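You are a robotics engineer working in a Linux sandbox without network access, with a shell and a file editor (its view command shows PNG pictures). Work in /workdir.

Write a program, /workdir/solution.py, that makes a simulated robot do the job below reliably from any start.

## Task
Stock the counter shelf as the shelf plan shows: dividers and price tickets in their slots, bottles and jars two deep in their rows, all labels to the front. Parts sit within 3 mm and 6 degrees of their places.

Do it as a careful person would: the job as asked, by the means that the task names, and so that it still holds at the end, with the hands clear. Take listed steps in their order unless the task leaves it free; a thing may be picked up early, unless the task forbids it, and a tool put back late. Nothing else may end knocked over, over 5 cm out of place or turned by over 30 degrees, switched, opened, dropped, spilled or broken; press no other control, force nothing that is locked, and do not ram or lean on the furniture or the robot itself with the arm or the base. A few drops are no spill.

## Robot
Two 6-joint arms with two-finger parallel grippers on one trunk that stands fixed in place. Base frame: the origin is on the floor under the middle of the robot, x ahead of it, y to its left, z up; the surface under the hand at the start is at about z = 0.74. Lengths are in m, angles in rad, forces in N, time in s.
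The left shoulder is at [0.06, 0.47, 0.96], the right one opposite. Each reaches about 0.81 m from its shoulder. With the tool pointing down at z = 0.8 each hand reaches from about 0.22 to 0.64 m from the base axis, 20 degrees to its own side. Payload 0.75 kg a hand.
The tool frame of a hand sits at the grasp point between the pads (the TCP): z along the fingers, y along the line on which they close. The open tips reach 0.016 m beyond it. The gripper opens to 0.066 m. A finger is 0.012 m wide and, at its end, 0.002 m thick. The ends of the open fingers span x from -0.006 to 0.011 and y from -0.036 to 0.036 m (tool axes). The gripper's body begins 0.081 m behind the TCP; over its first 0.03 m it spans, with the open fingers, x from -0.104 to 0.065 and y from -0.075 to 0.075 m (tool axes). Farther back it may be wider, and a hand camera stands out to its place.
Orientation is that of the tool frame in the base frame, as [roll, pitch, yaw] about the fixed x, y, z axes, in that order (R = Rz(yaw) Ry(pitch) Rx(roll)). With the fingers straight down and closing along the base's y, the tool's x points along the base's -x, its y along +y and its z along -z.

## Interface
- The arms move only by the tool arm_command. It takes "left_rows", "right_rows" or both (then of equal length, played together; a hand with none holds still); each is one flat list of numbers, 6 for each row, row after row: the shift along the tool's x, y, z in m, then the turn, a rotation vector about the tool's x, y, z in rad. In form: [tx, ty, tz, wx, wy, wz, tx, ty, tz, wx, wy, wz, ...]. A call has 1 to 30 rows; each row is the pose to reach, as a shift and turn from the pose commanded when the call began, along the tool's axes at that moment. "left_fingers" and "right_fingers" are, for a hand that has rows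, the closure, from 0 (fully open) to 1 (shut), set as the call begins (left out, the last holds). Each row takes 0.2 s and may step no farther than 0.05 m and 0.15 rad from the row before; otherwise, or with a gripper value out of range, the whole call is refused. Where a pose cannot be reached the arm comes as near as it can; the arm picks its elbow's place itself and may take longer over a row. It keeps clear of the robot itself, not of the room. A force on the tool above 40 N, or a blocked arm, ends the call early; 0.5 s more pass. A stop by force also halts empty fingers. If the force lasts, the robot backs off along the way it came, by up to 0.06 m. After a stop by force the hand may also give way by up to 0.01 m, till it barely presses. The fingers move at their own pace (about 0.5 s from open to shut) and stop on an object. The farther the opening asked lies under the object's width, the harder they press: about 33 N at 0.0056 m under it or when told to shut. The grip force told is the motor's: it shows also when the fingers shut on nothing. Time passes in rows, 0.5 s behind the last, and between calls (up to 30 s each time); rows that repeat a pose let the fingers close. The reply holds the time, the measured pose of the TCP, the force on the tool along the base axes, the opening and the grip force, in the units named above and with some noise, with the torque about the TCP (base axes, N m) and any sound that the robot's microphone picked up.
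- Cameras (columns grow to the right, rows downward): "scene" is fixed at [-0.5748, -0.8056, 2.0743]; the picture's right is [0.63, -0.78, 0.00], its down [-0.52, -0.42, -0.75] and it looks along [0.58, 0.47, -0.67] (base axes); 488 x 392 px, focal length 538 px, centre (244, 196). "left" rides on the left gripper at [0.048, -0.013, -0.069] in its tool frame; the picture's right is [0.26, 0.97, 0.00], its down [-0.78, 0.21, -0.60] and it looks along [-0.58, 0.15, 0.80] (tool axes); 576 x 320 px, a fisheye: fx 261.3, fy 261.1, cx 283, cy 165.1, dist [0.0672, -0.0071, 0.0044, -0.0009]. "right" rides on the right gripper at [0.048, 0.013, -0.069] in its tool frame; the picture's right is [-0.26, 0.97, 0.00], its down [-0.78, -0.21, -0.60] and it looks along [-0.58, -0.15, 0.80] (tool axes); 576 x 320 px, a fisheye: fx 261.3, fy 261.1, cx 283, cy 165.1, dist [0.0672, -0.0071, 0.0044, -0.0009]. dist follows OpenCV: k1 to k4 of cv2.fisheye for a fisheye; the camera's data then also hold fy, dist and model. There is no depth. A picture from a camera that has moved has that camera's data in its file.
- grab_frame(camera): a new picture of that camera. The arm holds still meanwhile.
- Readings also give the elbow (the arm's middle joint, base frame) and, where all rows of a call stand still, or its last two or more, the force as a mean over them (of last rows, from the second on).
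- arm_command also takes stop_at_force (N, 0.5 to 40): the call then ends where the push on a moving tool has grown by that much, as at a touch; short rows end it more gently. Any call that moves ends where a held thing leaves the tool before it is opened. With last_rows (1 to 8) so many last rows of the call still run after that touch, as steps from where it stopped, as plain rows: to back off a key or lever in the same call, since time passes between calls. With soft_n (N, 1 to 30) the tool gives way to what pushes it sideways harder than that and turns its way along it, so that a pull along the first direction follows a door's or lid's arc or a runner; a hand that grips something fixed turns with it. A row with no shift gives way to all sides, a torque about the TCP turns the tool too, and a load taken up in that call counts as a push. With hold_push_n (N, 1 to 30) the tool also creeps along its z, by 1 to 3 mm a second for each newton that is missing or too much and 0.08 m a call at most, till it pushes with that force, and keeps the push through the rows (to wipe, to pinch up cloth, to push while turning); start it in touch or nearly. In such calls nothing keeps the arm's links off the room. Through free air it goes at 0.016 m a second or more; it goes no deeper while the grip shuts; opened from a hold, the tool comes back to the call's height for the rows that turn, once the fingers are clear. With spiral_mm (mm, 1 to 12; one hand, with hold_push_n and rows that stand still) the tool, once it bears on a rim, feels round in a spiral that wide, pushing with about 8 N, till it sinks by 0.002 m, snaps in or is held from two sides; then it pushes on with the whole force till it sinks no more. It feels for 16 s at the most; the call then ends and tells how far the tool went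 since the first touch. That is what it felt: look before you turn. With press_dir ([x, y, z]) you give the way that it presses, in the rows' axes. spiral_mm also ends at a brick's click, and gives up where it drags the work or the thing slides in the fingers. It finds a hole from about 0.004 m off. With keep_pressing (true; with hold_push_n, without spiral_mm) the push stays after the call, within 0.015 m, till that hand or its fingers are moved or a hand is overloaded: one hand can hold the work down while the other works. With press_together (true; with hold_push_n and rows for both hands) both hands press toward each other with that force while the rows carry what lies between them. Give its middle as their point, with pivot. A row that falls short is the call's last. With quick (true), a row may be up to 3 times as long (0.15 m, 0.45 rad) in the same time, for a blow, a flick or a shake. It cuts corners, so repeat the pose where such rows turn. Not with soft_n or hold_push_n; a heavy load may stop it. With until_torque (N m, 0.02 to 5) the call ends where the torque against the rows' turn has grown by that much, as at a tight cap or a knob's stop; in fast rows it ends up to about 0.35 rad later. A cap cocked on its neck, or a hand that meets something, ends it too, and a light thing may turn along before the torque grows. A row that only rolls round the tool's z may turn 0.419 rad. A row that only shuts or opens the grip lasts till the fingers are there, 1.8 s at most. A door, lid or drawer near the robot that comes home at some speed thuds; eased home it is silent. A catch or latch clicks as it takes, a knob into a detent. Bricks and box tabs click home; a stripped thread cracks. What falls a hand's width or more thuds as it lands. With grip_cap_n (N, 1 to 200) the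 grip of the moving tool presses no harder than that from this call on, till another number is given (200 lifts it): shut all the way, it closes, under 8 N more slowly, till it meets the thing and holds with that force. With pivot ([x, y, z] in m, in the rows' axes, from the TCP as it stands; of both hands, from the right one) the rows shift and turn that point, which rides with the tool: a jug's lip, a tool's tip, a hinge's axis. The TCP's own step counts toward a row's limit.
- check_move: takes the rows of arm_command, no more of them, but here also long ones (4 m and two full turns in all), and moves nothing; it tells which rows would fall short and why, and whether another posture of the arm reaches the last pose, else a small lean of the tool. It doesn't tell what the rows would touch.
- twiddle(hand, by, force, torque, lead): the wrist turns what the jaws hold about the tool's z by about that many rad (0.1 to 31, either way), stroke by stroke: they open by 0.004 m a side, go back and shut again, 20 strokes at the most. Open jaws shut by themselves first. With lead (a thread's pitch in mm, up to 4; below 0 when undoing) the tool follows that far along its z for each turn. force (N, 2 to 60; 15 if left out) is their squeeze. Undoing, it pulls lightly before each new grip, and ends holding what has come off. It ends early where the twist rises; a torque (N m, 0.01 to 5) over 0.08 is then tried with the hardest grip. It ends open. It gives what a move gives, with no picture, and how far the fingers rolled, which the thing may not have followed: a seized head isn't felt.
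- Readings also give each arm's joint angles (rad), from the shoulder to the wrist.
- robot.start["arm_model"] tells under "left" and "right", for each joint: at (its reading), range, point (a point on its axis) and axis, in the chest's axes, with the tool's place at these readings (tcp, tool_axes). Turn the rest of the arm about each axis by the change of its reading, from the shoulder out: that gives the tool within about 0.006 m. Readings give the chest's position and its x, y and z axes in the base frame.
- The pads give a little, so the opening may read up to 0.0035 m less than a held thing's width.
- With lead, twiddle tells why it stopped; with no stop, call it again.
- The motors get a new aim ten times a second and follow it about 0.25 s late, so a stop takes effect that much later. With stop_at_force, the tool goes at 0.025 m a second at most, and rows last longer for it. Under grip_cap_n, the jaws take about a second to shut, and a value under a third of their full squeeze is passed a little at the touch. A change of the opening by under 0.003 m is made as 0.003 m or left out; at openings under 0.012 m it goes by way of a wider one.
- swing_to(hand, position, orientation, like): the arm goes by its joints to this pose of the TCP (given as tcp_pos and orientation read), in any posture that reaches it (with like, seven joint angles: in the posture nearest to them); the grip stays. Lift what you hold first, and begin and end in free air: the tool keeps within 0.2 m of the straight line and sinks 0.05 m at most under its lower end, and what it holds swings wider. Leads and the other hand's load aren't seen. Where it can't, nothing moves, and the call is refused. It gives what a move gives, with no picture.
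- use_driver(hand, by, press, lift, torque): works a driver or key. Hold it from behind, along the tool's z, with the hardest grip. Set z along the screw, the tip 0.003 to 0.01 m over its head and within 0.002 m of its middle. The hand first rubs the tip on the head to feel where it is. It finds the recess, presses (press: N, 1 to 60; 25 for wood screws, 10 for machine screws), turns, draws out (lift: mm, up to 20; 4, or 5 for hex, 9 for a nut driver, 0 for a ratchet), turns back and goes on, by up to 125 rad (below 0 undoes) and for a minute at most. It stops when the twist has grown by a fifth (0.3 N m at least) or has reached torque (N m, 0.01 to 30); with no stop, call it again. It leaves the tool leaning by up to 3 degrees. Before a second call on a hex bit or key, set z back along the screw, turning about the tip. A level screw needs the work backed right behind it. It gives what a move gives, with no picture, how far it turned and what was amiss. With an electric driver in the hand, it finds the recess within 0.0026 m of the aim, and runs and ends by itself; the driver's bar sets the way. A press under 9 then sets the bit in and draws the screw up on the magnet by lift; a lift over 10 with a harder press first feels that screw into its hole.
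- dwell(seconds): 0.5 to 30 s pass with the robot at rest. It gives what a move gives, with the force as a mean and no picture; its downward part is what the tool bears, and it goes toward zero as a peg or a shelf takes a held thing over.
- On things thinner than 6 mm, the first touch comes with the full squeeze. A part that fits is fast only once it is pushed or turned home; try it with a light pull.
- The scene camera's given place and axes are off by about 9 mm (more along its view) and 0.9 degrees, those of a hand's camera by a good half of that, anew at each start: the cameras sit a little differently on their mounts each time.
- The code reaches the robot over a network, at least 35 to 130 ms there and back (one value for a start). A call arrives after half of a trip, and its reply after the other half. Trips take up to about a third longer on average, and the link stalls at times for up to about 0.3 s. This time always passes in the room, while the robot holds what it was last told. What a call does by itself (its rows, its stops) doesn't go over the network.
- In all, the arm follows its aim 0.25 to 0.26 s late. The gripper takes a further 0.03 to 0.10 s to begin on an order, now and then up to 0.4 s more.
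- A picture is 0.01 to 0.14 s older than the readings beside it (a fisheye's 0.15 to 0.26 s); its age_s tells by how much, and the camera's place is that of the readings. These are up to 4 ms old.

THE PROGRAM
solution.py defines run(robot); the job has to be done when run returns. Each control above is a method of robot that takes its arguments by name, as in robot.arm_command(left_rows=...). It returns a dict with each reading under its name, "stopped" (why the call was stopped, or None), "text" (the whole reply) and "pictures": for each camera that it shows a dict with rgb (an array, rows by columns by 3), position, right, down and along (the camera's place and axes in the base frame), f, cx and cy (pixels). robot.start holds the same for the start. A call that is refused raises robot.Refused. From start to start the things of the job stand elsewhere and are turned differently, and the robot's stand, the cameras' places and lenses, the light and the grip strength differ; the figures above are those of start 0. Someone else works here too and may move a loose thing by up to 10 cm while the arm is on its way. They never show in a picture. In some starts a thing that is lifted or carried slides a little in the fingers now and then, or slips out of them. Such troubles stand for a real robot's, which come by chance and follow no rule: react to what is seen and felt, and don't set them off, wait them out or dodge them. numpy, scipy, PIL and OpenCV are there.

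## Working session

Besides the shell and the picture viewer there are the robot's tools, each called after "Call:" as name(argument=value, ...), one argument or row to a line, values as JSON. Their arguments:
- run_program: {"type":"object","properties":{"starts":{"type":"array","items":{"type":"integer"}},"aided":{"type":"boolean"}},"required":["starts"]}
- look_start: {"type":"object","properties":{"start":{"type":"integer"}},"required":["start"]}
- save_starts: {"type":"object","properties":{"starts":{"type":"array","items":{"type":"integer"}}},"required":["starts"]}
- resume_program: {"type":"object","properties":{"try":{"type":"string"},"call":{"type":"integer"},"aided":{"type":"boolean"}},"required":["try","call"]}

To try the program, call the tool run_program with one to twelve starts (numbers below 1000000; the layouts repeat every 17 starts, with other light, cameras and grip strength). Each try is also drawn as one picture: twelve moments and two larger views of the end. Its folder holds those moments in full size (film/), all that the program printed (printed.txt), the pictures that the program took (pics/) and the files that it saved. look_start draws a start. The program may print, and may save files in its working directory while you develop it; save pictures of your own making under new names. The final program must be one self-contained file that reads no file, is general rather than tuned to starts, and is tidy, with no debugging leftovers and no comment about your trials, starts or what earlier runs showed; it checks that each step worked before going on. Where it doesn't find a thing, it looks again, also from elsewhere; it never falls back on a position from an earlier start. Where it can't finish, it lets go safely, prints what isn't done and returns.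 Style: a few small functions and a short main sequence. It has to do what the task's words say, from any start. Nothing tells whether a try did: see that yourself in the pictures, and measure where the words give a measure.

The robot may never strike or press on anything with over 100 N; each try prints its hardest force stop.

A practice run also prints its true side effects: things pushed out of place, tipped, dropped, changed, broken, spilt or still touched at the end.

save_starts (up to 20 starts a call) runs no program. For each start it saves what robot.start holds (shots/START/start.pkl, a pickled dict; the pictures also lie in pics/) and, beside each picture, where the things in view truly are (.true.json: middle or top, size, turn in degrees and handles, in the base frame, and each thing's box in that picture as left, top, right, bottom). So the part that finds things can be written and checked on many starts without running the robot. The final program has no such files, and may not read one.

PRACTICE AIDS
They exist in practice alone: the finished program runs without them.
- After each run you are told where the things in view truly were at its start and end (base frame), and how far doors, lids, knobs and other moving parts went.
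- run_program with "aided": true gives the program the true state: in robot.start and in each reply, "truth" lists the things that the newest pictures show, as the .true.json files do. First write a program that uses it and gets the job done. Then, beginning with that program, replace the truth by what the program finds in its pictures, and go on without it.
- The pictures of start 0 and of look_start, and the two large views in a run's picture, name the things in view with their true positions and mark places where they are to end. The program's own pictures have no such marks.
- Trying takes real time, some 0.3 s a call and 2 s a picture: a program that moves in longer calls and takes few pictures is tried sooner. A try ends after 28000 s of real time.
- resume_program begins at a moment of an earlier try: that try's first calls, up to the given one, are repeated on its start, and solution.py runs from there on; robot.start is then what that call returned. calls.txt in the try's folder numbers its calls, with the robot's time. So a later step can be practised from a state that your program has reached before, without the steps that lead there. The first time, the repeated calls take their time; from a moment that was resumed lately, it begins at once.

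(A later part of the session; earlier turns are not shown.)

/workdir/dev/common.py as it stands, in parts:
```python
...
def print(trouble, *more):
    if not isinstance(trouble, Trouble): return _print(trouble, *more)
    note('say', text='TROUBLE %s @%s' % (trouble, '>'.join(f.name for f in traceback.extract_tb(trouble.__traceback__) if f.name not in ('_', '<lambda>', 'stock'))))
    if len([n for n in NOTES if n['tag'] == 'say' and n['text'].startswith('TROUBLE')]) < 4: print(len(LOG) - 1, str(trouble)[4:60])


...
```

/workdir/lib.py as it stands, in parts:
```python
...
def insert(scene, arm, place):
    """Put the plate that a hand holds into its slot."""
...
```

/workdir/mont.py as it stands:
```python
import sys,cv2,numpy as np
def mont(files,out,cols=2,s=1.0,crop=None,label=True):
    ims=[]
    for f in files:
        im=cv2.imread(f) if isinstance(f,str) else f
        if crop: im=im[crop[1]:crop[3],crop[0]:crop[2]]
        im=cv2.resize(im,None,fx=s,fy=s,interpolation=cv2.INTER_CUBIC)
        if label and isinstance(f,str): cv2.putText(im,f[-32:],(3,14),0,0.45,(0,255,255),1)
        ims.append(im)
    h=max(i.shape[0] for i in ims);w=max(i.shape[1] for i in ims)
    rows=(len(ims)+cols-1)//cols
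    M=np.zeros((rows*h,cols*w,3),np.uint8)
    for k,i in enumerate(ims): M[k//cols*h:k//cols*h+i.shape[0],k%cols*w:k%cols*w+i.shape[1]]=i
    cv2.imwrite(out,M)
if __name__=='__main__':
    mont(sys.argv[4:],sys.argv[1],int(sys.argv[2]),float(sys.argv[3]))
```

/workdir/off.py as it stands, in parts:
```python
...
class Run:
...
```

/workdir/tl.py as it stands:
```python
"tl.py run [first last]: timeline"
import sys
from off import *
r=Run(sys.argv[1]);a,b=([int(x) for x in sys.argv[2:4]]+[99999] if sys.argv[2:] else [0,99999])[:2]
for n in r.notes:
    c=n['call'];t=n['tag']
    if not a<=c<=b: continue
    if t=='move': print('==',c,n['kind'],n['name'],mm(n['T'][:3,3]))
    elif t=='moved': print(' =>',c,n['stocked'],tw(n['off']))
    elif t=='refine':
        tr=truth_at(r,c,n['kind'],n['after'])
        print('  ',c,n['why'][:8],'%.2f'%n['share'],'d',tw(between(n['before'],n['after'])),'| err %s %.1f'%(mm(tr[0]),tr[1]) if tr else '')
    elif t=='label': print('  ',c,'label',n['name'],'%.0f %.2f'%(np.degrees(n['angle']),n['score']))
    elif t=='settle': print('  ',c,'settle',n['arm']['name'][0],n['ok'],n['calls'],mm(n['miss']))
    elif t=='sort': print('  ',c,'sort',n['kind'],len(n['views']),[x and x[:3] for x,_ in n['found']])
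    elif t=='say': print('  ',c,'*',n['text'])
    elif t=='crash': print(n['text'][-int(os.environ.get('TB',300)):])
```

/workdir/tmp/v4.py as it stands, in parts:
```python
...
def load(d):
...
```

Call:
run_program(
  starts=[263,265,266,264,267,269,282,283],
  aided=true,
)

```text
start 263: the program ran to its end; ended at 6276 s after 2118 calls; force stops 0; side effects: none; picture: runs/037_start263/film.png
truly, at the start (base frame, m): shelf divider middle [0.404, 0.333, 0.778], turned 12.0 degrees; shelf divider middle [0.412, 0.296, 0.778], turned 12.0 degrees; shelf divider middle [0.421, 0.258, 0.778], turned 12.0 degrees; shelf divider middle [0.429, 0.221, 0.778], turned 12.0 degrees; herb price ticket middle [0.38, 0.082, 0.772], turned -91.0 degrees; cheese price ticket middle [0.379, -0.001, 0.772], turned -91.0 degrees; coriander price ticket middle [0.378, -0.084, 0.772], turned -91.0 degrees; tandoori price ticket middle [0.376, -0.167, 0.772], turned -91.0 degrees; coriander sauce bottle middle [0.6, 0.35, 0.842], turned -61.0 degrees; coriander sauce bottle middle [0.592, 0.275, 0.842], turned -106.0 degrees; coriander sauce bottle middle [0.676, 0.342, 0.842], turned -146.0 degrees; coriander sauce bottle middle [0.667, 0.267, 0.842], turned -76.0 degrees; herb dip jar middle [0.405, -0.31, 0.788], turned -139.0 degrees; tandoori dip jar middle [0.379, -0.389, 0.788], turned -94.0 degrees; cheese dip jar middle [0.486, -0.337, 0.788], turned -69.0 degrees; herb dip jar middle [0.459, -0.417, 0.788], turned -104.0 degrees
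truly, at the end (base frame, m): shelf divider middle [0.57, 0.095, 0.788], turned 0.0 degrees; shelf divider middle [0.57, 0.015, 0.788], turned 0.0 degrees; shelf divider middle [0.57, -0.065, 0.788], turned -180.0 degrees; shelf divider middle [0.57, -0.145, 0.788], turned 180.0 degrees; herb price ticket middle [0.49, -0.105, 0.794], turned -90.0 degrees; cheese price ticket middle [0.49, -0.185, 0.794], turned -90.0 degrees; coriander price ticket middle [0.49, 0.095, 0.794], turned -90.0 degrees; tandoori price ticket middle [0.49, -0.025, 0.794], turned -90.0 degrees; coriander sauce bottle middle [0.607, 0.134, 0.868], turned -92.0 degrees; coriander sauce bottle middle [0.607, 0.055, 0.868], turned -90.0 degrees; coriander sauce bottle middle [0.535, 0.134, 0.868], turned -89.0 degrees; coriander sauce bottle middle [0.535, 0.055, 0.868], turned -91.0 degrees; herb dip jar middle [0.605, -0.105, 0.814], turned -90.0 degrees; tandoori dip jar middle [0.45, -0.079, 0.767], turned 4.0 degrees; cheese dip jar middle [0.605, -0.184, 0.814], turned -89.0 degrees; herb dip jar middle [0.535, -0.105, 0.814], turned -91.0 degrees
laid coriander bottle 420
422 test has laid it over
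stood up 491
laid tandoori jar 580
582 test has laid it over
673 and can stand the tandoori jar up
Not done: 1 of the 6 jars.
D+ D+ D+ D+ T+ T+ T+ T+ B+ B+ B+ B- B- B- B+ J- J- J+ J+ J- J+ J+ J+

start 265: the program ran to its end; ended at 3263 s after 1186 calls; force stops 0; side effects: none; picture: runs/037_start265/film.png
truly, at the start (base frame, m): shelf divider middle [0.477, 0.423, 0.778], turned -16.0 degrees; shelf divider middle [0.466, 0.387, 0.778], turned -16.0 degrees; shelf divider middle [0.455, 0.35, 0.778], turned -16.0 degrees; shelf divider middle [0.445, 0.314, 0.778], turned -16.0 degrees; herb price ticket middle [0.444, 0.184, 0.772], turned -87.0 degrees; cheese price ticket middle [0.449, 0.102, 0.772], turned -87.0 degrees; coriander price ticket middle [0.454, 0.019, 0.772], turned -87.0 degrees; tandoori price ticket middle [0.459, -0.064, 0.772], turned -87.0 degrees; coriander sauce bottle middle [0.748, 0.378, 0.842], turned -58.0 degrees; coriander sauce bottle middle [0.744, 0.302, 0.842], turned -103.0 degrees; coriander sauce bottle middle [0.824, 0.374, 0.842], turned -143.0 degrees; coriander sauce bottle middle [0.82, 0.298, 0.842], turned -73.0 degrees; herb dip jar middle [0.486, -0.253, 0.788], turned -127.0 degrees; tandoori dip jar middle [0.476, -0.337, 0.788], turned -82.0 degrees; cheese dip jar middle [0.57, -0.264, 0.788], turned -57.0 degrees; herb dip jar middle [0.56, -0.347, 0.788], turned -92.0 degrees
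truly, at the end (base frame, m): shelf divider middle [0.62, -0.015, 0.788], turned -180.0 degrees; shelf divider middle [0.62, 0.065, 0.788], turned 0.0 degrees; shelf divider middle [0.62, 0.145, 0.788], turned 0.0 degrees; shelf divider middle [0.557, 0.328, 0.742], turned -106.0 degrees; herb price ticket middle [0.54, -0.055, 0.794], turned -90.0 degrees; cheese price ticket middle [0.54, -0.135, 0.794], turned -90.0 degrees; coriander price ticket middle [0.54, 0.145, 0.794], turned -90.0 degrees; tandoori price ticket middle [0.54, 0.025, 0.794], turned -90.0 degrees; coriander sauce bottle middle [0.654, 0.184, 0.868], turned -89.0 degrees; coriander sauce bottle middle [0.656, 0.104, 0.868], turned -89.0 degrees; coriander sauce bottle middle [0.585, 0.185, 0.868], turned -89.0 degrees; coriander sauce bottle middle [0.584, 0.104, 0.868], turned -89.0 degrees; herb dip jar middle [0.656, -0.056, 0.814], turned -89.0 degrees; tandoori dip jar middle [0.655, 0.024, 0.814], turned -90.0 degrees; cheese dip jar middle [0.655, -0.134, 0.814], turned -89.0 degrees; herb dip jar middle [0.585, -0.055, 0.814], turned -91.0 degrees
84 left arm has stopped: stopped in row 22 (left hand): the
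285 right arm has stopped: out of reach
laid coriander bottle 456
458 test has laid it over
stood up 530
laid cheese jar 955
Not done: 1 of the 4 dividers.
D- D+ D+ D+ T- T+ T+ T+ T+ B+ B- B- B+ B- B- B- B+ B- B- B- B- B+ J+ J+ J+ J+ J- J- J+ J+ B- B+

start 266: the program ran to its end; ended at 7611 s after 2507 calls; force stops 0; side effects: none; picture: runs/037_start266/film.png
truly, at the start (base frame, m): shelf divider middle [0.54, 0.442, 0.778], turned -1.0 degrees; shelf divider middle [0.54, 0.404, 0.778], turned -1.0 degrees; shelf divider middle [0.539, 0.366, 0.778], turned -1.0 degrees; shelf divider middle [0.539, 0.328, 0.778], turned -1.0 degrees; herb price ticket middle [0.466, 0.182, 0.772], turned -92.0 degrees; cheese price ticket middle [0.463, 0.099, 0.772], turned -92.0 degrees; coriander price ticket middle [0.459, 0.016, 0.772], turned -92.0 degrees; tandoori price ticket middle [0.456, -0.066, 0.772], turned -92.0 degrees; coriander sauce bottle middle [0.711, 0.402, 0.842], turned -76.0 degrees; coriander sauce bottle middle [0.684, 0.331, 0.842], turned -121.0 degrees; coriander sauce bottle middle [0.782, 0.375, 0.842], turned -161.0 degrees; coriander sauce bottle middle [0.755, 0.304, 0.842], turned -91.0 degrees; herb dip jar middle [0.497, -0.272, 0.788], turned -136.0 degrees; tandoori dip jar middle [0.474, -0.353, 0.788], turned -91.0 degrees; cheese dip jar middle [0.578, -0.296, 0.788], turned -66.0 degrees; herb dip jar middle [0.555, -0.377, 0.788], turned -101.0 degrees
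truly, at the end (base frame, m): shelf divider middle [0.62, -0.095, 0.788], turned 180.0 degrees; shelf divider middle [0.62, -0.014, 0.788], turned -180.0 degrees; shelf divider middle [0.619, 0.065, 0.788], turned 0.0 degrees; shelf divider middle [0.62, 0.145, 0.788], turned 0.0 degrees; herb price ticket middle [0.54, -0.054, 0.794], turned -90.0 degrees; cheese price ticket middle [0.54, -0.135, 0.794], turned -90.0 degrees; coriander price ticket middle [0.54, 0.145, 0.794], turned -90.0 degrees; tandoori price ticket middle [0.54, 0.025, 0.794], turned -90.0 degrees; coriander sauce bottle middle [0.965, 0.369, 0.763], turned 130.0 degrees; coriander sauce bottle middle [0.708, 0.416, 0.781], turned 33.0 degrees; coriander sauce bottle middle [0.654, 0.105, 0.868], turned -92.0 degrees; coriander sauce bottle middle [0.654, 0.184, 0.868], turned -91.0 degrees; herb dip jar middle [0.654, -0.055, 0.814], turned -90.0 degrees; tandoori dip jar middle [0.656, 0.024, 0.814], turned -88.0 degrees; cheese dip jar middle [0.655, -0.135, 0.814], turned -89.0 degrees; herb dip jar middle [0.584, -0.054, 0.814], turned -89.0 degrees
laid coriander bottle 446
448 test has laid it over
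491 and can stand the coriander bottle up
536 and can bring the coriander bottle to its place
laid herb jar 1638
stood up 1705
Not done: 2 of the 4 bottles.
D+ D+ D+ D+ T+ T+ T+ T+ B- B- B- B- B- B- B- B- B- B- B- B- B- B+ B+ J+ J- J- J- J- J+ J+ J+ J+ J+

start 264: the program ran to its end; ended at 1985 s after 805 calls; force stops 0; side effects: none; picture: runs/037_start264/film.png
truly, at the start (base frame, m): shelf divider middle [0.404, 0.447, 0.778], turned -34.0 degrees; shelf divider middle [0.383, 0.415, 0.778], turned -34.0 degrees; shelf divider middle [0.362, 0.384, 0.778], turned -34.0 degrees; shelf divider middle [0.34, 0.352, 0.778], turned -34.0 degrees; herb price ticket middle [0.313, 0.167, 0.772], turned -81.0 degrees; cheese price ticket middle [0.327, 0.085, 0.772], turned -81.0 degrees; coriander price ticket middle [0.34, 0.003, 0.772], turned -81.0 degrees; tandoori price ticket middle [0.354, -0.079, 0.772], turned -81.0 degrees; coriander sauce bottle middle [0.605, 0.353, 0.842], turned -20.0 degrees; coriander sauce bottle middle [0.649, 0.291, 0.842], turned -65.0 degrees; coriander sauce bottle middle [0.667, 0.397, 0.842], turned -105.0 degrees; coriander sauce bottle middle [0.711, 0.335, 0.842], turned -35.0 degrees; herb dip jar middle [0.385, -0.204, 0.788], turned -143.0 degrees; tandoori dip jar middle [0.352, -0.281, 0.788], turned -98.0 degrees; cheese dip jar middle [0.463, -0.237, 0.788], turned -73.0 degrees; herb dip jar middle [0.431, -0.314, 0.788], turned -108.0 degrees
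truly, at the end (base frame, m): shelf divider middle [0.52, -0.045, 0.788], turned 0.0 degrees; shelf divider middle [0.52, 0.035, 0.788], turned -180.0 degrees; shelf divider middle [0.52, 0.115, 0.788], turned -180.0 degrees; shelf divider middle [0.52, 0.195, 0.788], turned -180.0 degrees; herb price ticket middle [0.44, -0.005, 0.794], turned -90.0 degrees; cheese price ticket middle [0.44, -0.085, 0.794], turned -90.0 degrees; coriander price ticket middle [0.44, 0.195, 0.794], turned -90.0 degrees; tandoori price ticket middle [0.44, 0.075, 0.794], turned -90.0 degrees; coriander sauce bottle middle [0.554, 0.154, 0.868], turned -91.0 degrees; coriander sauce bottle middle [0.554, 0.234, 0.868], turned -89.0 degrees; coriander sauce bottle middle [0.484, 0.155, 0.868], turned -89.0 degrees; coriander sauce bottle middle [0.485, 0.237, 0.868], turned -90.0 degrees; herb dip jar middle [0.555, -0.006, 0.814], turned -91.0 degrees; tandoori dip jar middle [0.555, 0.075, 0.814], turned -90.0 degrees; cheese dip jar middle [0.555, -0.085, 0.814], turned -90.0 degrees; herb dip jar middle [0.485, -0.005, 0.814], turned -90.0 degrees
laid coriander bottle 349
351 test has laid it over
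stood up 414
laid herb jar 584
586 test has laid it over
stood up 648
651 herb jar is not seen where it should be
D+ D+ D+ D+ T+ T+ T+ T+ B+ B- B+ B+ B- B+ J+ J+ J- J- J- J+ J- J+ J+ J+

start 267: the program ran to its end; ended at 2635 s after 1038 calls; force stops 0; side effects: none; picture: runs/037_start267/film.png
truly, at the start (base frame, m): shelf divider middle [0.457, 0.368, 0.778], turned -6.0 degrees; shelf divider middle [0.454, 0.33, 0.778], turned -6.0 degrees; shelf divider middle [0.45, 0.293, 0.778], turned -6.0 degrees; shelf divider middle [0.446, 0.255, 0.778], turned -6.0 degrees; herb price ticket middle [0.385, 0.125, 0.772], turned -97.0 degrees; cheese price ticket middle [0.375, 0.043, 0.772], turned -97.0 degrees; coriander price ticket middle [0.365, -0.039, 0.772], turned -97.0 degrees; tandoori price ticket middle [0.355, -0.122, 0.772], turned -97.0 degrees; coriander sauce bottle middle [0.638, 0.324, 0.842], turned -71.0 degrees; coriander sauce bottle middle [0.617, 0.251, 0.842], turned -116.0 degrees; coriander sauce bottle middle [0.711, 0.303, 0.842], turned -156.0 degrees; coriander sauce bottle middle [0.69, 0.23, 0.842], turned -86.0 degrees; herb dip jar middle [0.421, -0.321, 0.788], turned -142.0 degrees; tandoori dip jar middle [0.389, -0.399, 0.788], turned -97.0 degrees; cheese dip jar middle [0.5, -0.354, 0.788], turned -72.0 degrees; herb dip jar middle [0.468, -0.432, 0.788], turned -107.0 degrees
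truly, at the end (base frame, m): shelf divider middle [0.57, -0.145, 0.788], turned -180.0 degrees; shelf divider middle [0.57, -0.065, 0.788], turned 180.0 degrees; shelf divider middle [0.57, 0.015, 0.788], turned 0.0 degrees; shelf divider middle [0.57, 0.095, 0.788], turned 0.0 degrees; herb price ticket middle [0.49, -0.105, 0.794], turned -90.0 degrees; cheese price ticket middle [0.49, -0.185, 0.794], turned -90.0 degrees; coriander price ticket middle [0.49, 0.095, 0.794], turned -90.0 degrees; tandoori price ticket middle [0.49, -0.025, 0.794], turned -90.0 degrees; coriander sauce bottle middle [0.606, 0.135, 0.868], turned -90.0 degrees; coriander sauce bottle middle [0.605, 0.055, 0.868], turned -88.0 degrees; coriander sauce bottle middle [0.535, 0.055, 0.868], turned -90.0 degrees; coriander sauce bottle middle [0.534, 0.136, 0.868], turned -89.0 degrees; herb dip jar middle [0.605, -0.104, 0.814], turned -88.0 degrees; tandoori dip jar middle [0.606, -0.025, 0.814], turned -90.0 degrees; cheese dip jar middle [0.605, -0.185, 0.814], turned -90.0 degrees; herb dip jar middle [0.534, -0.104, 0.814], turned -89.0 degrees
laid coriander bottle 416
418 test has laid it over
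stood up 590
laid herb jar 800
802 test has laid it over
845 and can stand the herb jar up
stood up 935
D- D+ D+ D+ D+ T+ T+ T+ T+ B+ B+ B- B- B+ B- B- B- B+ J- J- J+ J+ J- J+ J+ J+ J+

start 269: the program ran to its end; ended at 2364 s after 921 calls; force stops 0; side effects: none; picture: runs/037_start269/film.png
truly, at the start (base frame, m): shelf divider middle [0.429, 0.357, 0.778], turned -23.0 degrees; shelf divider middle [0.414, 0.322, 0.778], turned -23.0 degrees; shelf divider middle [0.399, 0.287, 0.778], turned -23.0 degrees; shelf divider middle [0.384, 0.252, 0.778], turned -23.0 degrees; herb price ticket middle [0.356, 0.114, 0.772], turned -83.0 degrees; cheese price ticket middle [0.366, 0.031, 0.772], turned -83.0 degrees; coriander price ticket middle [0.376, -0.051, 0.772], turned -83.0 degrees; tandoori price ticket middle [0.386, -0.133, 0.772], turned -83.0 degrees; coriander sauce bottle middle [0.642, 0.346, 0.842], turned -68.0 degrees; coriander sauce bottle middle [0.625, 0.272, 0.842], turned -113.0 degrees; coriander sauce bottle middle [0.716, 0.329, 0.842], turned -153.0 degrees; coriander sauce bottle middle [0.699, 0.255, 0.842], turned -83.0 degrees; herb dip jar middle [0.356, -0.365, 0.788], turned -110.0 degrees; tandoori dip jar middle [0.371, -0.448, 0.788], turned -65.0 degrees; cheese dip jar middle [0.44, -0.35, 0.788], turned -40.0 degrees; herb dip jar middle [0.455, -0.432, 0.788], turned -75.0 degrees
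truly, at the end (base frame, m): shelf divider middle [0.521, -0.145, 0.788], turned -180.0 degrees; shelf divider middle [0.521, -0.065, 0.788], turned -180.0 degrees; shelf divider middle [0.52, 0.015, 0.788], turned -180.0 degrees; shelf divider middle [0.52, 0.095, 0.788], turned -180.0 degrees; herb price ticket middle [0.44, -0.105, 0.794], turned -90.0 degrees; cheese price ticket middle [0.44, -0.185, 0.794], turned -90.0 degrees; coriander price ticket middle [0.44, 0.095, 0.794], turned -90.0 degrees; tandoori price ticket middle [0.44, -0.025, 0.794], turned -90.0 degrees; coriander sauce bottle middle [0.556, 0.136, 0.868], turned -89.0 degrees; coriander sauce bottle middle [0.556, 0.056, 0.868], turned -90.0 degrees; coriander sauce bottle middle [0.484, 0.136, 0.868], turned -89.0 degrees; coriander sauce bottle middle [0.485, 0.055, 0.868], turned -91.0 degrees; herb dip jar middle [0.556, -0.105, 0.814], turned -91.0 degrees; tandoori dip jar middle [0.555, -0.025, 0.814], turned -90.0 degrees; cheese dip jar middle [0.554, -0.185, 0.814], turned -90.0 degrees; herb dip jar middle [0.485, -0.104, 0.814], turned -88.0 degrees
379 left arm has stopped: stopped in row 7 (left hand): the 
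laid coriander bottle 462
464 test has laid it over
528 left arm has stopped: stopped in row 8 (left hand): the 
stood up 633
laid tandoori jar 724
D+ D+ D+ D+ T+ T+ T+ T+ B+ B- B- B+ B- B- B- B+ B+ J+ J- J+ J+ J+ J+ J- J+

start 282: the program ran to its end; ended at 3096 s after 1197 calls; force stops 0; side effects: none; picture: runs/037_start282/film.png
truly, at the start (base frame, m): shelf divider middle [0.477, 0.423, 0.778], turned -16.0 degrees; shelf divider middle [0.466, 0.387, 0.778], turned -16.0 degrees; shelf divider middle [0.455, 0.35, 0.778], turned -16.0 degrees; shelf divider middle [0.445, 0.314, 0.778], turned -16.0 degrees; herb price ticket middle [0.444, 0.184, 0.772], turned -87.0 degrees; cheese price ticket middle [0.449, 0.102, 0.772], turned -87.0 degrees; coriander price ticket middle [0.454, 0.019, 0.772], turned -87.0 degrees; tandoori price ticket middle [0.459, -0.064, 0.772], turned -87.0 degrees; coriander sauce bottle middle [0.748, 0.378, 0.842], turned -58.0 degrees; coriander sauce bottle middle [0.744, 0.302, 0.842], turned -103.0 degrees; coriander sauce bottle middle [0.824, 0.374, 0.842], turned -143.0 degrees; coriander sauce bottle middle [0.82, 0.298, 0.842], turned -73.0 degrees; herb dip jar middle [0.486, -0.253, 0.788], turned -127.0 degrees; tandoori dip jar middle [0.476, -0.337, 0.788], turned -82.0 degrees; cheese dip jar middle [0.57, -0.264, 0.788], turned -57.0 degrees; herb dip jar middle [0.56, -0.347, 0.788], turned -92.0 degrees
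truly, at the end (base frame, m): shelf divider middle [0.62, -0.095, 0.788], turned -180.0 degrees; shelf divider middle [0.62, -0.015, 0.788], turned 180.0 degrees; shelf divider middle [0.62, 0.065, 0.788], turned 0.0 degrees; shelf divider middle [0.62, 0.145, 0.788], turned -180.0 degrees; herb price ticket middle [0.54, -0.055, 0.794], turned -90.0 degrees; cheese price ticket middle [0.54, -0.135, 0.794], turned -90.0 degrees; coriander price ticket middle [0.54, 0.145, 0.794], turned -90.0 degrees; tandoori price ticket middle [0.54, 0.025, 0.794], turned -90.0 degrees; coriander sauce bottle middle [0.655, 0.184, 0.868], turned -91.0 degrees; coriander sauce bottle middle [0.655, 0.105, 0.868], turned -89.0 degrees; coriander sauce bottle middle [0.586, 0.105, 0.868], turned -89.0 degrees; coriander sauce bottle middle [0.585, 0.185, 0.868], turned -90.0 degrees; herb dip jar middle [0.654, -0.055, 0.814], turned -91.0 degrees; tandoori dip jar middle [0.654, 0.024, 0.814], turned -90.0 degrees; cheese dip jar middle [0.655, -0.135, 0.814], turned -91.0 degrees; herb dip jar middle [0.585, -0.056, 0.814], turned -90.0 degrees
236 right arm has stopped: out of reach
445 left arm has stopped: stopped in row 13 (left hand): the
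471 coriander bottle is not seen where it should be
laid coriander bottle 534
stood up 849
laid cheese jar 1110
D+ D+ D+ D- D+ T+ T+ T+ T+ B+ B- B- B- B- B- B- B- B- B- B+ B- B+ B- B- B- B+ J+ J+ J- J+ J+ J- J+ J+

start 283: the program ran to its end; ended at 2894 s after 1084 calls; force stops 0; side effects: promo coriander broken; bit~0/0 is still touched; picture: runs/037_start283/film.png
truly, at the start (base frame, m): shelf divider middle [0.54, 0.442, 0.778], turned -1.0 degrees; shelf divider middle [0.54, 0.404, 0.778], turned -1.0 degrees; shelf divider middle [0.54, 0.366, 0.778], turned -1.0 degrees; shelf divider middle [0.539, 0.328, 0.778], turned -1.0 degrees; herb price ticket middle [0.467, 0.182, 0.772], turned -92.0 degrees; cheese price ticket middle [0.463, 0.099, 0.772], turned -92.0 degrees; coriander price ticket middle [0.459, 0.016, 0.772], turned -92.0 degrees; tandoori price ticket middle [0.456, -0.067, 0.772], turned -92.0 degrees; coriander sauce bottle middle [0.711, 0.402, 0.842], turned -76.0 degrees; coriander sauce bottle middle [0.684, 0.331, 0.842], turned -121.0 degrees; coriander sauce bottle middle [0.782, 0.375, 0.842], turned -161.0 degrees; coriander sauce bottle middle [0.755, 0.304, 0.842], turned -91.0 degrees; herb dip jar middle [0.497, -0.273, 0.788], turned -136.0 degrees; tandoori dip jar middle [0.473, -0.353, 0.788], turned -91.0 degrees; cheese dip jar middle [0.578, -0.296, 0.788], turned -66.0 degrees; herb dip jar middle [0.555, -0.377, 0.788], turned -101.0 degrees
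truly, at the end (base frame, m): shelf divider middle [0.62, 0.065, 0.788], turned 0.0 degrees; shelf divider middle [0.62, -0.015, 0.788], turned 180.0 degrees; shelf divider middle [0.62, -0.095, 0.788], turned -180.0 degrees; shelf divider middle [0.62, 0.145, 0.788], turned 0.0 degrees; herb price ticket middle [0.54, -0.055, 0.794], turned -90.0 degrees; cheese price ticket middle [0.54, -0.135, 0.794], turned -90.0 degrees; coriander price ticket middle [0.54, 0.145, 0.794], turned -90.0 degrees; tandoori price ticket middle [0.54, 0.025, 0.794], turned -90.0 degrees; coriander sauce bottle middle [0.656, 0.184, 0.868], turned -92.0 degrees; coriander sauce bottle middle [0.656, 0.105, 0.868], turned -89.0 degrees; coriander sauce bottle middle [0.585, 0.106, 0.868], turned -88.0 degrees; coriander sauce bottle middle [-7.867, 5.85, -60.077], turned -27.0 degrees; herb dip jar middle [0.654, -0.054, 0.814], turned -89.0 degrees; tandoori dip jar middle [0.655, 0.024, 0.814], turned -87.0 degrees; cheese dip jar middle [0.656, -0.135, 0.814], turned -90.0 degrees; herb dip jar middle [0.584, -0.055, 0.814], turned -89.0 degrees
laid coriander bottle 499
501 test has laid it over
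laid herb jar 740
742 test has laid it over
stood up 812
Not done: 1 of the 4 bottles.
D+ D+ D+ D+ T+ T+ T+ T+ B+ B- B+ B- B- B- B+ J+ J- J+ J+ J+ J+ J+ J+
```

```bash
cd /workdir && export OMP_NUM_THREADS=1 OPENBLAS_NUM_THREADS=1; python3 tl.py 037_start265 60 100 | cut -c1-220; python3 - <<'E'
from off import *
r=Run('037_start265')
for n in range(76,87):
    name,args,rep=r.log[n]
    print(n,name,{k:(len(v)//6 if 'rows' in k else v) for k,v in args.items() if k in('left_rows','left_fingers','right_rows','camera','stop_at_force')},rep.get('left_tcp_pos'),rep.get('left_opening'),rep.get('left_force'),rep.get('left_finger_force'),rep.get('stopped'))
print(r.log[84][2]['text'][:900])
E
grep -l "held thing left" runs/0[23]*/printed.txt | wc -l
```

```text
   61 sort Ticket 3 ['her', 'che', 'cor', 'tan']
   63 sort Bottle 1 ['cor', 'cor', 'cor', 'cor']
   65 sort Bottle 2 ['cor', 'cor', 'cor', 'cor']
   68 sort Bottle 3 ['cor', 'cor', 'cor', 'cor']
   71 sort Jar 1 ['che', 'tan', 'tan', 'che', 'her', 'tan']
   73 sort Jar 2 ['her', 'tan', 'che', 'che', 'tan', 'her']
   75 sort Jar 3 ['tan', 'her', 'her', 'che', 'tan', 'che']
== 75 Divider None -85.9 289.5 810.4
   75 * pick l tilt 20 heading 165 cam over
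   79 take 0.53 d -1.3 0.3 -0.0/0.2 0.0 -0.2 | err -2.1 1.1 0.4 -0.1
   81 settle l True 1 0.2 0.3 -0.9
 => 84 False -90.1 169.4 101.5/0.0 0.3 -84.2
   84 * TROUBLE the left arm has stopped: stopped in row 22 (left hand): the held thing left the tool; the commanded pose is now the measured one @move_plate>insert>carry>go>follow>send
   92 sort Divider 1 [None, None]
   94 sort Divider 2 [None, None, None]
   96 sort Divider 3 [None, None]
   98 sort Divider 4 [None, None, None]
   100 sort Divider 5 [None, None, None]
76 arm_command {'right_rows': 11} [0.2335, 0.481, 1.0609] 0.066 [0.8, 0.4, 0.7] 0.0 None
77 arm_command {'left_fingers': 0.6363636363636364, 'left_rows': 2} [0.2335, 0.481, 1.0609] 0.0244 [1.4, 0.3, -0.6] 0.0 None
78 arm_command {'left_rows': 14} [0.4806, 0.3052, 0.866] 0.0244 [-5.4, 2.8, 0.2] 0.1 None
79 grab_frame {'camera': 'left'} None None None None None
80 arm_command {'left_rows': 7} [0.4663, 0.3114, 0.8056] 0.0244 [1.6, -0.4, 1.5] 0.1 None
81 arm_command {'left_rows': 2} [0.466, 0.3115, 0.8052] 0.0244 [1.1, -0.4, 1.7] 0.1 None
82 arm_command {'left_fingers': 1.0, 'left_rows': 2} [0.466, 0.3114, 0.805] 0.003 [3.5, -2.2, 8.0] 27.9 None
83 arm_command {'left_rows': 10} [0.4669, 0.3107, 0.8466] 0.003 [0.1, -0.2, -3.0] 27.9 None
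84 arm_command {'left_rows': 30} [0.5346, 0.2921, 0.9185] 0.0 [0.5, -0.5, 0.0] 19.6 stopped in row 22 (left hand): the held thing left the tool; the commanded pose is now the measured one
85 swing_to {} [0.5346, 0.2921, 0.9184] 0.0 [1.6, -1.3, -0.6] 19.8 None
86 arm_command {'left_fingers': 0.7575757575757576, 'left_rows': 2} [0.5345, 0.2922, 0.9184] 0.0158 [1.3, -1.5, -0.6] 0.0 None
time: 227.9
left_tcp_pos: [0.5346, 0.2921, 0.9185]
left_orientation: [-3.136, -0.408, 1.634]
left_force: [0.5, -0.5, 0.0]
left_ft_torque: [0.03, 0.03, 0.0]
left_opening: 0.0
left_finger_force: 19.6
left_joint angles: [0.49, 0.747, 0.0, 0.951, -0.344, 1.667, -1.011]
left_elbow: [0.2781, 0.353, 1.14]
right_tcp_pos: [0.242, -0.4671, 1.0652]
right_orientation: [3.131, 0.016, 3.081]
right_force: [1.7, 0.3, 1.0]
right_ft_torque: [-0.05, 0.1, 0.02]
right_opening: 0.066
right_finger_force: 0.0
right_joint angles: [0.005, -0.6, 0.0, 2.093, 0.01, 1.634, 0.066]
right_elbow: [-0.0612, -0.471, 1.2411]
left joints allow a turn about the tool's z of: [1.92, -4.014]
chest position: [-0.0, -0.0001, 0.9601]
chest axes: [[1.0, 0.0, 0.0], [0.0, 1.0, 0.0], [0.0, 0.0, 1.0]]
stopped in row 22 (left hand): the held thing left the tool; the commanded pose is now the measured one
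6
```

```bash
cd /workdir && cat src/c_arm.py
```

```text
# ---------------------------------------------------------------- an arm

OPEN, PAD, ELBOW_ROOM, SHOULDER_TORQUE = .066, np.array([.004, 0, .011]), .014, 15
# Balls (x, y, z, radius) in the tool frame: along a finger's two ridges and its knuckle, and in the left hand's body.
FINGER_BALLS = np.array([(x, 1 + .22 * d, 15 - d, 1.5 + .2 * d) for d in (0, 3, 7, 12, 18, 25, 34, 45, 58)
                         for x in (8, -.14 * d)] + [(17, 14, -53, 13), (10, 14, -70, 14), (-13, 14, -62, 14)]) / 1000
HAND_BALLS = np.array([(0, y, -102, 26) for y in (-54, -27, 0, 27, 54)] + [(52, -13, -82, 15), (36, -13, -95, 13)]
                      + [(-80, y, -118, 27) for y in (-14, 14)] + [(-48, 0, -125, 26), (0, 0, -150, 42), (0, 0, -200, 45)]) / 1000
# The trunk in the base frame: its bar, and the two shoulders on it.
TRUNK = [block((-.3, -.62, 0), (.177, .62, .84))] + [solid for side in (1, -1) for solid in (
    block((-.1, .4 * side, 0), (.162, .54 * side, .9)), column(.08, -.2, .06, pose(shoulder(side))))]


def hand_balls(opening, side):
    return (np.vstack([*both_fingers(FINGER_BALLS[:, :3], opening), HAND_BALLS[:, :3] * (1, side, 1)]),
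            np.r_[FINGER_BALLS[:, 3], FINGER_BALLS[:, 3], HAND_BALLS[:, 3]])


def comfort(q):
    """How far joint angles keep from their limits, a straight elbow and a straight wrist; -1 out of reach."""
    margins = np.concatenate([q - LIMITS[0] - .08, LIMITS[1] - q - (.08, .04, .08, .08, .08, .08), (q[..., 2:3] - ELBOW_BEND - .18) * .45, q[..., 4:5] - .18], -1)
    return np.nan_to_num(margins.min(-1), nan=-1)


def reached(path):
    if np.isnan(path).any():
        raise Trouble('an arm does not reach that far')
    return path


def smooth(path):
    ease = comfort(path)
    return ease.min() > min(-.07, ease[0] - .05) and abs(np.diff(path, axis=0)).max() < .3


class Arm:
    """One arm with its calibration. q is what the motors read, T the true place of the tool, hold the load's place in it."""

    def __init__(self, robot, name):
        self.robot, self.name, self.side = robot, name, 1 if name == 'left' else -1
        self.base, self.offset = upright(-.48, 0, 0), np.zeros(6)
        along, right = unit(np.array([-.577, .153 * self.side, .802])), np.array([.256 * self.side, .967, 0])
        right = unit(right - along * (right @ along))
        self.mount = pose((.048, -.013 * self.side, -.0695), np.c_[right, np.cross(along, right), along])
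        self.heading, self.bias = np.ones(6), np.zeros(6)
        self.other = self.load = self.hold = self.open_view = None
        self.stopped = self.adrift = False
        self.read(robot.start)
        self.command = self.target = self.q

    def read(self, reply):
        """Take the readings; the finer reading of the TCP smooths the encoders' steps."""
        q = np.delete(reply[self.name + '_joint angles'], 2)
        at = np.array(reply[self.name + '_tcp_pos'])
        self.q = q + solve(lambda d: (links(self.side, q + d)[2][:3, 3] - at) / .00015, [.0006] * 6, rounds=1, outlier=1e3)[0]
        self.opening = reply[self.name + '_opening']
        if self.load:
            self.load.T = self.T @ self.hold

    def order(self, control, **arguments):
        """Call one of the robot's controls, and take the readings of both arms, since one that rests still creeps."""
        try:
            reply = control(**arguments)
        except self.robot.Refused as refusal:
            raise Trouble(f'the {self.name} arm refuses to move: {refusal}')
        self.other.read(reply)
        self.read(reply)
        return reply

    def tool(self, q):
        return self.base @ links(self.side, q + self.offset)[2]

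    @property
    def T(self):
        return self.tool(self.q)

    @property
    def shoulder(self):
        return apply(self.base, shoulder(self.side))

    def home(self, R=None):
        """The posture with the hand before its shoulder, pointing down or with these axes."""
        T = self.base @ pose((.24, .47 * self.side, 1.06), aim(0, 0))
        return self.joints(T if R is None else pose(T[:3, 3], R))

    def joints(self, T):
        return inverse_kinematics(self.side, inv(self.base) @ T) - self.offset

    def drawn_in(self, T, stretch=.595):
        """Tool poses moved level toward the shoulder as far as it takes to bring them within reach."""
        w = T[..., :3, 3] - HAND * T[..., :3, 2] - self.shoulder
        out = np.hypot(w[..., 0], w[..., 1])
        too_far = np.maximum(out - np.sqrt(np.maximum(stretch ** 2 - w[..., 2] ** 2, 0)), 0)
        return shifted(T, -w * (1, 1, 0) * (too_far / out)[..., None])

    def raised(self, T, height):
        """Joint angles for a tool pose, with only the shoulder lifted by this height."""
        return self.joints(T) - np.eye(6)[1] * height / np.hypot(*(T[:2, 3] - self.shoulder[:2]))

    def balls(self, q, opening):
        """Middles and radii of balls that fill the forearm, the fingers and the hand."""
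        elbow, _, tool = (self.base @ T for T in links(self.side, q + self.offset))
        forearm = apply(elbow, np.outer(np.linspace(.05, FOREARM, 7), Z))
        local, radii = hand_balls(opening, self.side)
        return np.concatenate([forearm, apply(tool, local)], -2), np.r_[[.04] * 7, radii]

    def solids(self, q=None, opening=None, room=0):
        balls = self.balls(self.q if q is None else q, self.opening if opening is None else opening)
        return [ball(middle, radius + room) for middle, radius in zip(*balls)]

    def clearance(self, q, opening, solids, load=None):
        """The room between the arm and the solids or the trunk. The load's pose is given in the tool frame."""
        solids = [*solids, *((self.base @ T, half, radius) for T, half, radius in TRUNK)]
        room = gap(*self.balls(q, opening), solids)
        for points in map(skin, load.solids() if load else ()):
            room = np.minimum(room, gap(apply(self.tool(q), points), np.zeros(len(points)), solids))
        return room

    def overload(self, q, load):
        """By how much the torque on the shoulder passes what it can lift, in N m; it can still hold and lower more."""
        reaches = [np.linalg.norm(T[..., :2, 3] - shoulder(self.side)[:2], axis=-1) for T in links(self.side, q)]
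        return 10.8 * reaches[0] + 13.7 * reaches[1] + (5.9 + load.WEIGHT) * reaches[2] - SHOULDER_TORQUE

    def spared(self, path, load):
        """A path on which an overloaded shoulder never has to rise. The load goes the same way, but the hand swings round it,
        so that the elbow lifts."""
        if not load or not load.HEAVY:
            return path
        lean = np.maximum.accumulate(np.where(self.overload(path, load) > 0, path[:, 1], -np.inf))
        spare, path = path[:, 1] < lean, path.copy()
        if spare.any():
            T, lean = self.tool(path[spare]), lean[spare] + self.offset[1] + ELBOW_BEND
            axis, wrist = (T @ load.T)[:, :3, 3] - self.shoulder, T[:, :3, 3] - HAND * T[:, :3, 2] - self.shoulder
            out = UPPER_ARM * np.sin(lean) + np.sqrt((FOREARM ** 2 - (wrist[:, 2] - UPPER_ARM * np.cos(lean)) ** 2).clip(0))
            far, lever = axis[:, :2] @ (1, 1j), (axis - wrist)[:, :2] @ (1, 1j)
            angle = np.arccos(((abs(far) ** 2 + abs(lever) ** 2 - out ** 2) / (2 * abs(far * lever))).clip(-1, 1))
            now, pivot = np.angle(lever / far), pose(axis + self.shoulder)
            path[spare] = self.joints(pivot @ pose((0, 0, 0), turn(2, np.copysign(angle, now[0]) - now)) @ inv(pivot) @ T)
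        return path

    def look(self):
        return View(self.robot.grab_frame(camera=self.name)['pictures'][self.name], self)

    def lag(self, q, heading):
        """By how much joints that move this way rest off their command, from friction and weight."""
        out = np.hypot(*(links(self.side, q)[1][:2, 3] - shoulder(self.side)[:2]))
        rising = np.array([.002, .012 + .066 * out, .016, .002, .002, .003])
        falling = np.array([-.002, .004, .001, -.001, -.002, -.003])
        torque = -jacobian(lambda q: self.tool(q)[2:3, 3], q)[1][0] * self.load.WEIGHT if self.load else 0
        return np.where(heading < 0, rising, falling) + torque * np.array([0, .008, 0, .035, .02, 0]) + self.bias

    def swing(self, q):
        """Go by the joints; from then on the pose that the robot holds as commanded is known."""
        T = links(self.side, reached(q))[2]
        self.order(self.robot.swing_to, hand=self.name, position=T[:3, 3].tolist(), like=np.insert(q, 2, 0).tolist(),
                   orientation=Rotation.from_matrix(T[:3, :3]).as_euler('xyz').tolist())
        self.command, self.target, self.stopped, self.adrift = q, self.q, False, False

    def send(self, commands, opening=None):
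        """Play joint commands as rows, putting in more rows where a step would be too long. A stop sets both arms adrift:
        what the robot then holds as commanded is known only roughly."""
        rows, options = [self.command], {}
        for q in commands:
            step = between(*links(self.side, np.array([rows[-1], q]))[2])
            count = int(max(np.linalg.norm(step[:3]) / .04, np.linalg.norm(step[3:]) / .12)) + 1
            rows += list(np.linspace(rows[-1], q, count + 1)[1:])
        if opening is not None:
            options[self.name + '_fingers'] = float(np.clip(1 - opening / OPEN, 0, 1))
        for first in range(0, len(rows) - 1, 30):
            poses = links(self.side, np.array(rows[first:first + 31]))[2]
            options[self.name + '_rows'] = between(poses[0], poses[1:]).ravel().tolist()
            reply = self.order(self.robot.arm_command, **options)
            self.command = rows[first + len(poses) - 1]
            if reply['stopped'] or 'out of reach' in reply['text']:
                for arm in self, self.other:
                    arm.command, arm.target, arm.adrift = arm.q, arm.q, True
                self.stopped = True
                raise Trouble(f'the {self.name} arm has stopped: {reply["stopped"] or "out of reach"}')

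    def grip(self, opening):
        self.send([self.command] * 2, opening)

    def steady(self):
        """Swing to the commands that keep the joints just where they rest."""
        self.swing(self.q - self.lag(self.q, np.outer((1, -1), np.ones(6))).mean(0))

    def holds(self, thing):
        return abs(self.opening - thing.GRIPPED) < .002 + .05 * thing.GRIPPED

    def in_hand(self):
        """The load, with its pose given in the tool frame."""
        return self.load and type(self.load)(self.hold)

    def follow(self, path, pressing=False):
        """Lead the joints along a path, with each command set ahead by the joint's lag. A pressing arm keeps its shoulder's weight on."""
        commands, before = [], self.target
        for q in reached(path):
            moving = abs(q - before) > .001
            self.heading = np.where(moving, np.sign(q - before), self.heading)
            self.heading[1] = 1 if pressing else self.heading[1]
            before = np.where(moving, q, before)
            commands.append(q - self.lag(q, self.heading))
        self.target = path[-1]
        self.send(commands + commands[-1:])

    def straight(self, q, goal):
        """Joint angles along the tool's straight way from q to a pose."""
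        start = self.tool(q)
        step = between(start, goal)
        t = np.linspace(0, 1, int(max(np.linalg.norm(step[:3]) / .005, np.linalg.norm(step[3:]) / .03)) + 2)[:, None]
        return self.joints(start @ pose(t * step[:3], Rotation.from_rotvec(t * step[3:]).as_matrix()))

    def paced(self, path, pace):
        """The path in rows that each move the tool by about pace, which may differ from step to step."""
        T = self.tool(reached(path))
        step = between(T[:-1], T[1:])
        size = np.max([np.linalg.norm(step[:, :3], axis=1), np.linalg.norm(step[:, 3:], axis=1) / 3, abs(np.diff(path, axis=0)).max(1) / 4], 0)
        length = np.r_[0, np.cumsum(size / pace + 1e-9)]
        at = np.linspace(0, length[-1], int(length[-1]) + 2)[1:]
        return np.stack([np.interp(at, length, joint) for joint in path.T], 1)

    def line(self, goal, pace=.012, pressing=False):
        self.follow(self.paced(self.straight(self.target, goal), pace), pressing)

    def ease(self, q, pace):
        """Go to a posture nearby, with all joints moving evenly."""
        self.follow(self.paced(np.array([self.target, q]), pace))

    def upward(self, q, height, load):
        return self.spared(self.straight(q, self.drawn_in(shifted(self.tool(q), Z * height), .604)), load)

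    def rise(self, height):
        self.follow(self.paced(self.upward(self.target, height, self.in_hand()), .005))

    def miss(self, target, point, sinking=False):
        """How far a point of the tool frame rests off its place for these joint angles. For one that is to sink further,
        the level part counts from the arc on which the shoulder lowers it."""
        now, there, lower = apply(self.tool(np.array([self.q, target, target + np.eye(6)[1] * .001])), [point])[:, 0]
        return now - there - sinking * (lower - there) * (1, 1, 0) * (now - there)[2] / (lower - there)[2]

    def settle(self, target, point, within, tries=3, sinking=False):
        """Rest with a point of the tool frame at its place for these joint angles. Joints stick, so each try starts afresh
        from above; each may end a little farther off than the one before."""
        goal = self.tool(target)
        back = self.joints(self.drawn_in(shifted(goal, Z * .008), .604)) - target
        back[2:] = np.copysign(np.maximum(abs(back[2:]), .014), (-1, *back[3:]))
        for attempt in range(tries + 1):
            if attempt:
                self.follow([target + back * s for s in (1, 1, .7, .45, .25, .1, 0)])
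            else:
                self.ease(target, .004)
            miss = self.miss(target, point, sinking)
            if np.linalg.norm(miss / within) < 1 + .07 * attempt:
                return
            if attempt and np.linalg.norm(miss) > .012:
                raise Trouble(f'the {self.name} hand is held up by something')
            self.bias = self.bias + (self.q - target).clip(-.02, .02) * (.5 if attempt < 3 else .3)

    def levelled(self, path):
        """A path with the wrist set so that what is upright at its start stays upright."""
        T = self.tool(path)
        up = T[:, :3, :3] @ T[0, 2, :3]
        swing = unit(np.cross(up, Z) + 1e-12) * np.arccos(up[:, 2:].clip(-1, 1))
        R = Rotation.from_rotvec(swing - np.linspace(0, 1, len(path))[:, None] * swing[-1]).as_matrix() @ T[:, :3, :3]
        return self.joints(pose(T[:, :3, 3] + HAND * (R[:, :, 2] - T[:, :3, 2]), R))

    def across(self, start, goal, load):
        """The joints' even way between two postures, with a load kept level; a light one only if the wrist allows it."""
        path = np.linspace(start, goal, 40)
        level = self.levelled(path) if load else path
        return path if load and not load.HEAVY and not smooth(level) else level

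    def direct_route(self, start, goal, solids, opening, load):
        """Legs of a clear way between two postures: up, back or aside, then across, and down again."""
        ends = self.tool(np.array([start, goal]))
        margins = np.minimum(self.clearance(np.array([start, goal]), opening, solids, load) - .004, .018)
        out = (ends[:, :3, 3] - self.shoulder) * (1, 1, 0)
        inward = unit(out) * np.linalg.norm(out, axis=1).min() - out
        for aside, height in lattice((0, .08 * self.side), np.arange(ends[:, 2, 3].min(), 1.25, .025)):
            for back, stretch in (0, .602), (0, .56), (0, .5), (-.07 * ends[:, :3, 2], .58), (inward, .602):
                tops = self.drawn_in(shifted(ends, np.outer(np.maximum(height - ends[:, 2, 3], 0), Z) + back + aside * Y), stretch)
                up, down = self.straight(start, tops[0]), self.straight(goal, tops[1])[::-1]
                if smooth(up) and smooth(down):
                    path = np.vstack([up, self.across(up[-1], down[0], load), down])
                    path = self.spared(path, load) if smooth(path) else path
                    legs = np.split(path, [len(up), -len(down)])
                    needs = margins[0], .018 if np.ptp(legs[1], axis=0).max() > .06 else margins.min(), margins[1]
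                    if smooth(path) and abs(path[-1] - goal).max() < .02 and all(
                            self.clearance(legs[k], opening, solids, load).min() > needs[k] for k in (1, 0, 2)):
                        return [leg for leg in legs if np.ptp(leg, axis=0).max() > .01] or [np.array([start, goal])]
        return None

    def route(self, start, goal, solids, opening=OPEN, load=None):
        """Legs of a clear way between two postures, by way of home where need be; None if there is none."""
        if np.isnan([start, goal]).any():
            return None
        legs = self.direct_route(start, goal, solids, opening, load)
        if legs:
            return legs
        home = self.home(self.tool(start)[:3, :3] if load else None)
        legs = comfort(home) > 0 and self.direct_route(start, home, solids, opening, load)
        rest = legs and self.direct_route(home, goal, solids, opening, load)
        return legs + rest if rest else None

    def way_to(self, goal, solids):
        return self.route(self.target, goal, solids, self.opening, self.in_hand())

    def go(self, goal, solids):
        """Go to a posture by a clear way; more slowly with a load, and where there is little room."""
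        legs = self.way_to(goal, solids)
        if legs is None:
            raise Trouble(f'the {self.name} arm finds no clear way')
        self.bias, rows = np.zeros(6), []
        for leg in legs:
            room = self.clearance(leg, self.opening, solids, self.in_hand())
            rows += [*self.paced(leg, np.interp(np.minimum(room[1:], room[:-1]), (.015, .04), (.007, .024) if self.load else (.014, .036))), leg[-1]]
        self.follow(rows)

    def face(self, marks, toward, reach, solids):
        """Go where the camera shows the marks past the fingers, as nearly as can be from this far off in the direction toward.
        Tells whether there is such a place."""
        choices = lattice(np.radians(np.arange(-180, 180, 12)), np.radians(np.arange(0, 111, 10)), np.radians([0, 90, 180, 270]),
                          (-.3, -.08, .15), (.8, 1, 1.25, 1.6, 2.1))
        R = aim(*choices[:, :3].T)
        camera = R @ self.mount[:3, :3]
        back = -camera @ turn(0, -choices[:, 3])[:, :, 2:]
        eyes = np.mean(marks, 0) + back[..., 0] * reach * choices[:, 4:]
        q = self.joints(pose(eyes - R @ self.mount[:3, 3], R))
        cost = (3 * ((back[..., 0] - unit(np.array(toward, float))) ** 2).sum(1) + abs(np.log(choices[:, 4])) + .3 * abs(choices[:, 3] + .08)
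                + .05 * abs(q - self.q).sum(1) + .1 * np.maximum(abs(q[:, 3]) - 1.5, 0))
        fit = np.flatnonzero(comfort(q) > 0)
        fit = fit[np.argsort(cost[fit])][:2000]
        fit = fit[self.clearance(q[fit], OPEN, solids) > .022]
        shown = self.open_view.sees(self.open_view.project((marks - eyes[fit, None]) @ camera[fit], np.eye(4)))
        screens = [solid for solid in solids if solid[1].any() and distance(marks, solid).min() > 0]
        shown &= ~hidden(eyes[fit, None], marks, screens + self.other.solids())
        for k in fit[np.argsort(cost[fit] - 3 * shown.mean(1))][:12]:
            if self.route(self.target, q[k], solids):
                if self.opening < OPEN - .003:
                    self.grip(OPEN)
                self.go(q[k], solids)
                return True
        return False
```

```bash
cd /workdir && export OMP_NUM_THREADS=1 OPENBLAS_NUM_THREADS=1; cat > tmp/h3.py <<'E'
import sys; sys.path.insert(0,'.')
import glob,pickle,os,numpy as np
N=0
for d in sorted(glob.glob('runs/0[123]*_start*')):
    if not os.path.exists(d+'/log.pkl'): continue
    try: log,notes=pickle.load(open(d+'/log.pkl','rb'))
    except Exception as e: continue
    if len(log)<400: continue
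    N+=1;out=[]
    for i,(name,args,rep) in enumerate(log):
        if 'held thing left' in str(rep.get('stopped')):
            h='left' if 'left hand' in rep['stopped'] else 'right'
            j=i-1
            while h+'_opening' not in log[j][2]: j-=1
            o=log[j][2][h+'_opening']
            out.append('%d:%s z%.0f'%(i,{3:'DIV',4:'TICK'}.get(round(o*1e3),'%.0f'%(o*1e3)),(rep[h+'_tcp_pos'][2])*1e3))
    if out: print(d[5:],out)
print(N)
E
python3 tmp/h3.py; grep -h "held thing left" runs/02[7]*/printed.txt runs/03[14]*/printed.txt | wc -l
```

```text
018_start37 ['436:28 z1018']
018_start38 ['401:29 z920']
019_start53 ['496:51 z891']
019_start62 ['1275:51 z883', '1396:51 z869']
021_start70 ['535:28 z956', '632:51 z949']
022_start100 ['340:28 z971']
022_start85 ['571:51 z856', '594:51 z963']
022_start88 ['697:51 z895']
022_start97 ['534:29 z998', '584:28 z968', '712:28 z966']
023_start103 ['598:51 z870', '621:51 z855', '643:51 z870']
023_start107 ['399:28 z995']
025_start125 ['630:51 z878']
026_start153 ['421:28 z968', '719:51 z872']
030_start168 ['474:51 z884', '496:51 z884', '547:51 z862', '643:51 z880']
030_start178 ['618:51 z890']
030_start183 ['610:51 z888']
030_start184 ['592:51 z900']
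032_start198 ['713:51 z865']
032_start201 ['572:51 z863']
032_start208 ['443:28 z978']
033_start223 ['729:51 z982']
033_start232 ['936:28 z975']
033_start242 ['724:51 z917']
036_start262 ['405:28 z1006', '674:28 z990']
036_start265 ['418:28 z1032', '799:28 z975', '1089:51 z942']
037_start264 ['667:51 z853']
037_start265 ['84:DIV z918']
037_start269 ['379:29 z981', '528:29 z963']
037_start282 ['445:29 z952', '881:29 z1033']
133
11
```

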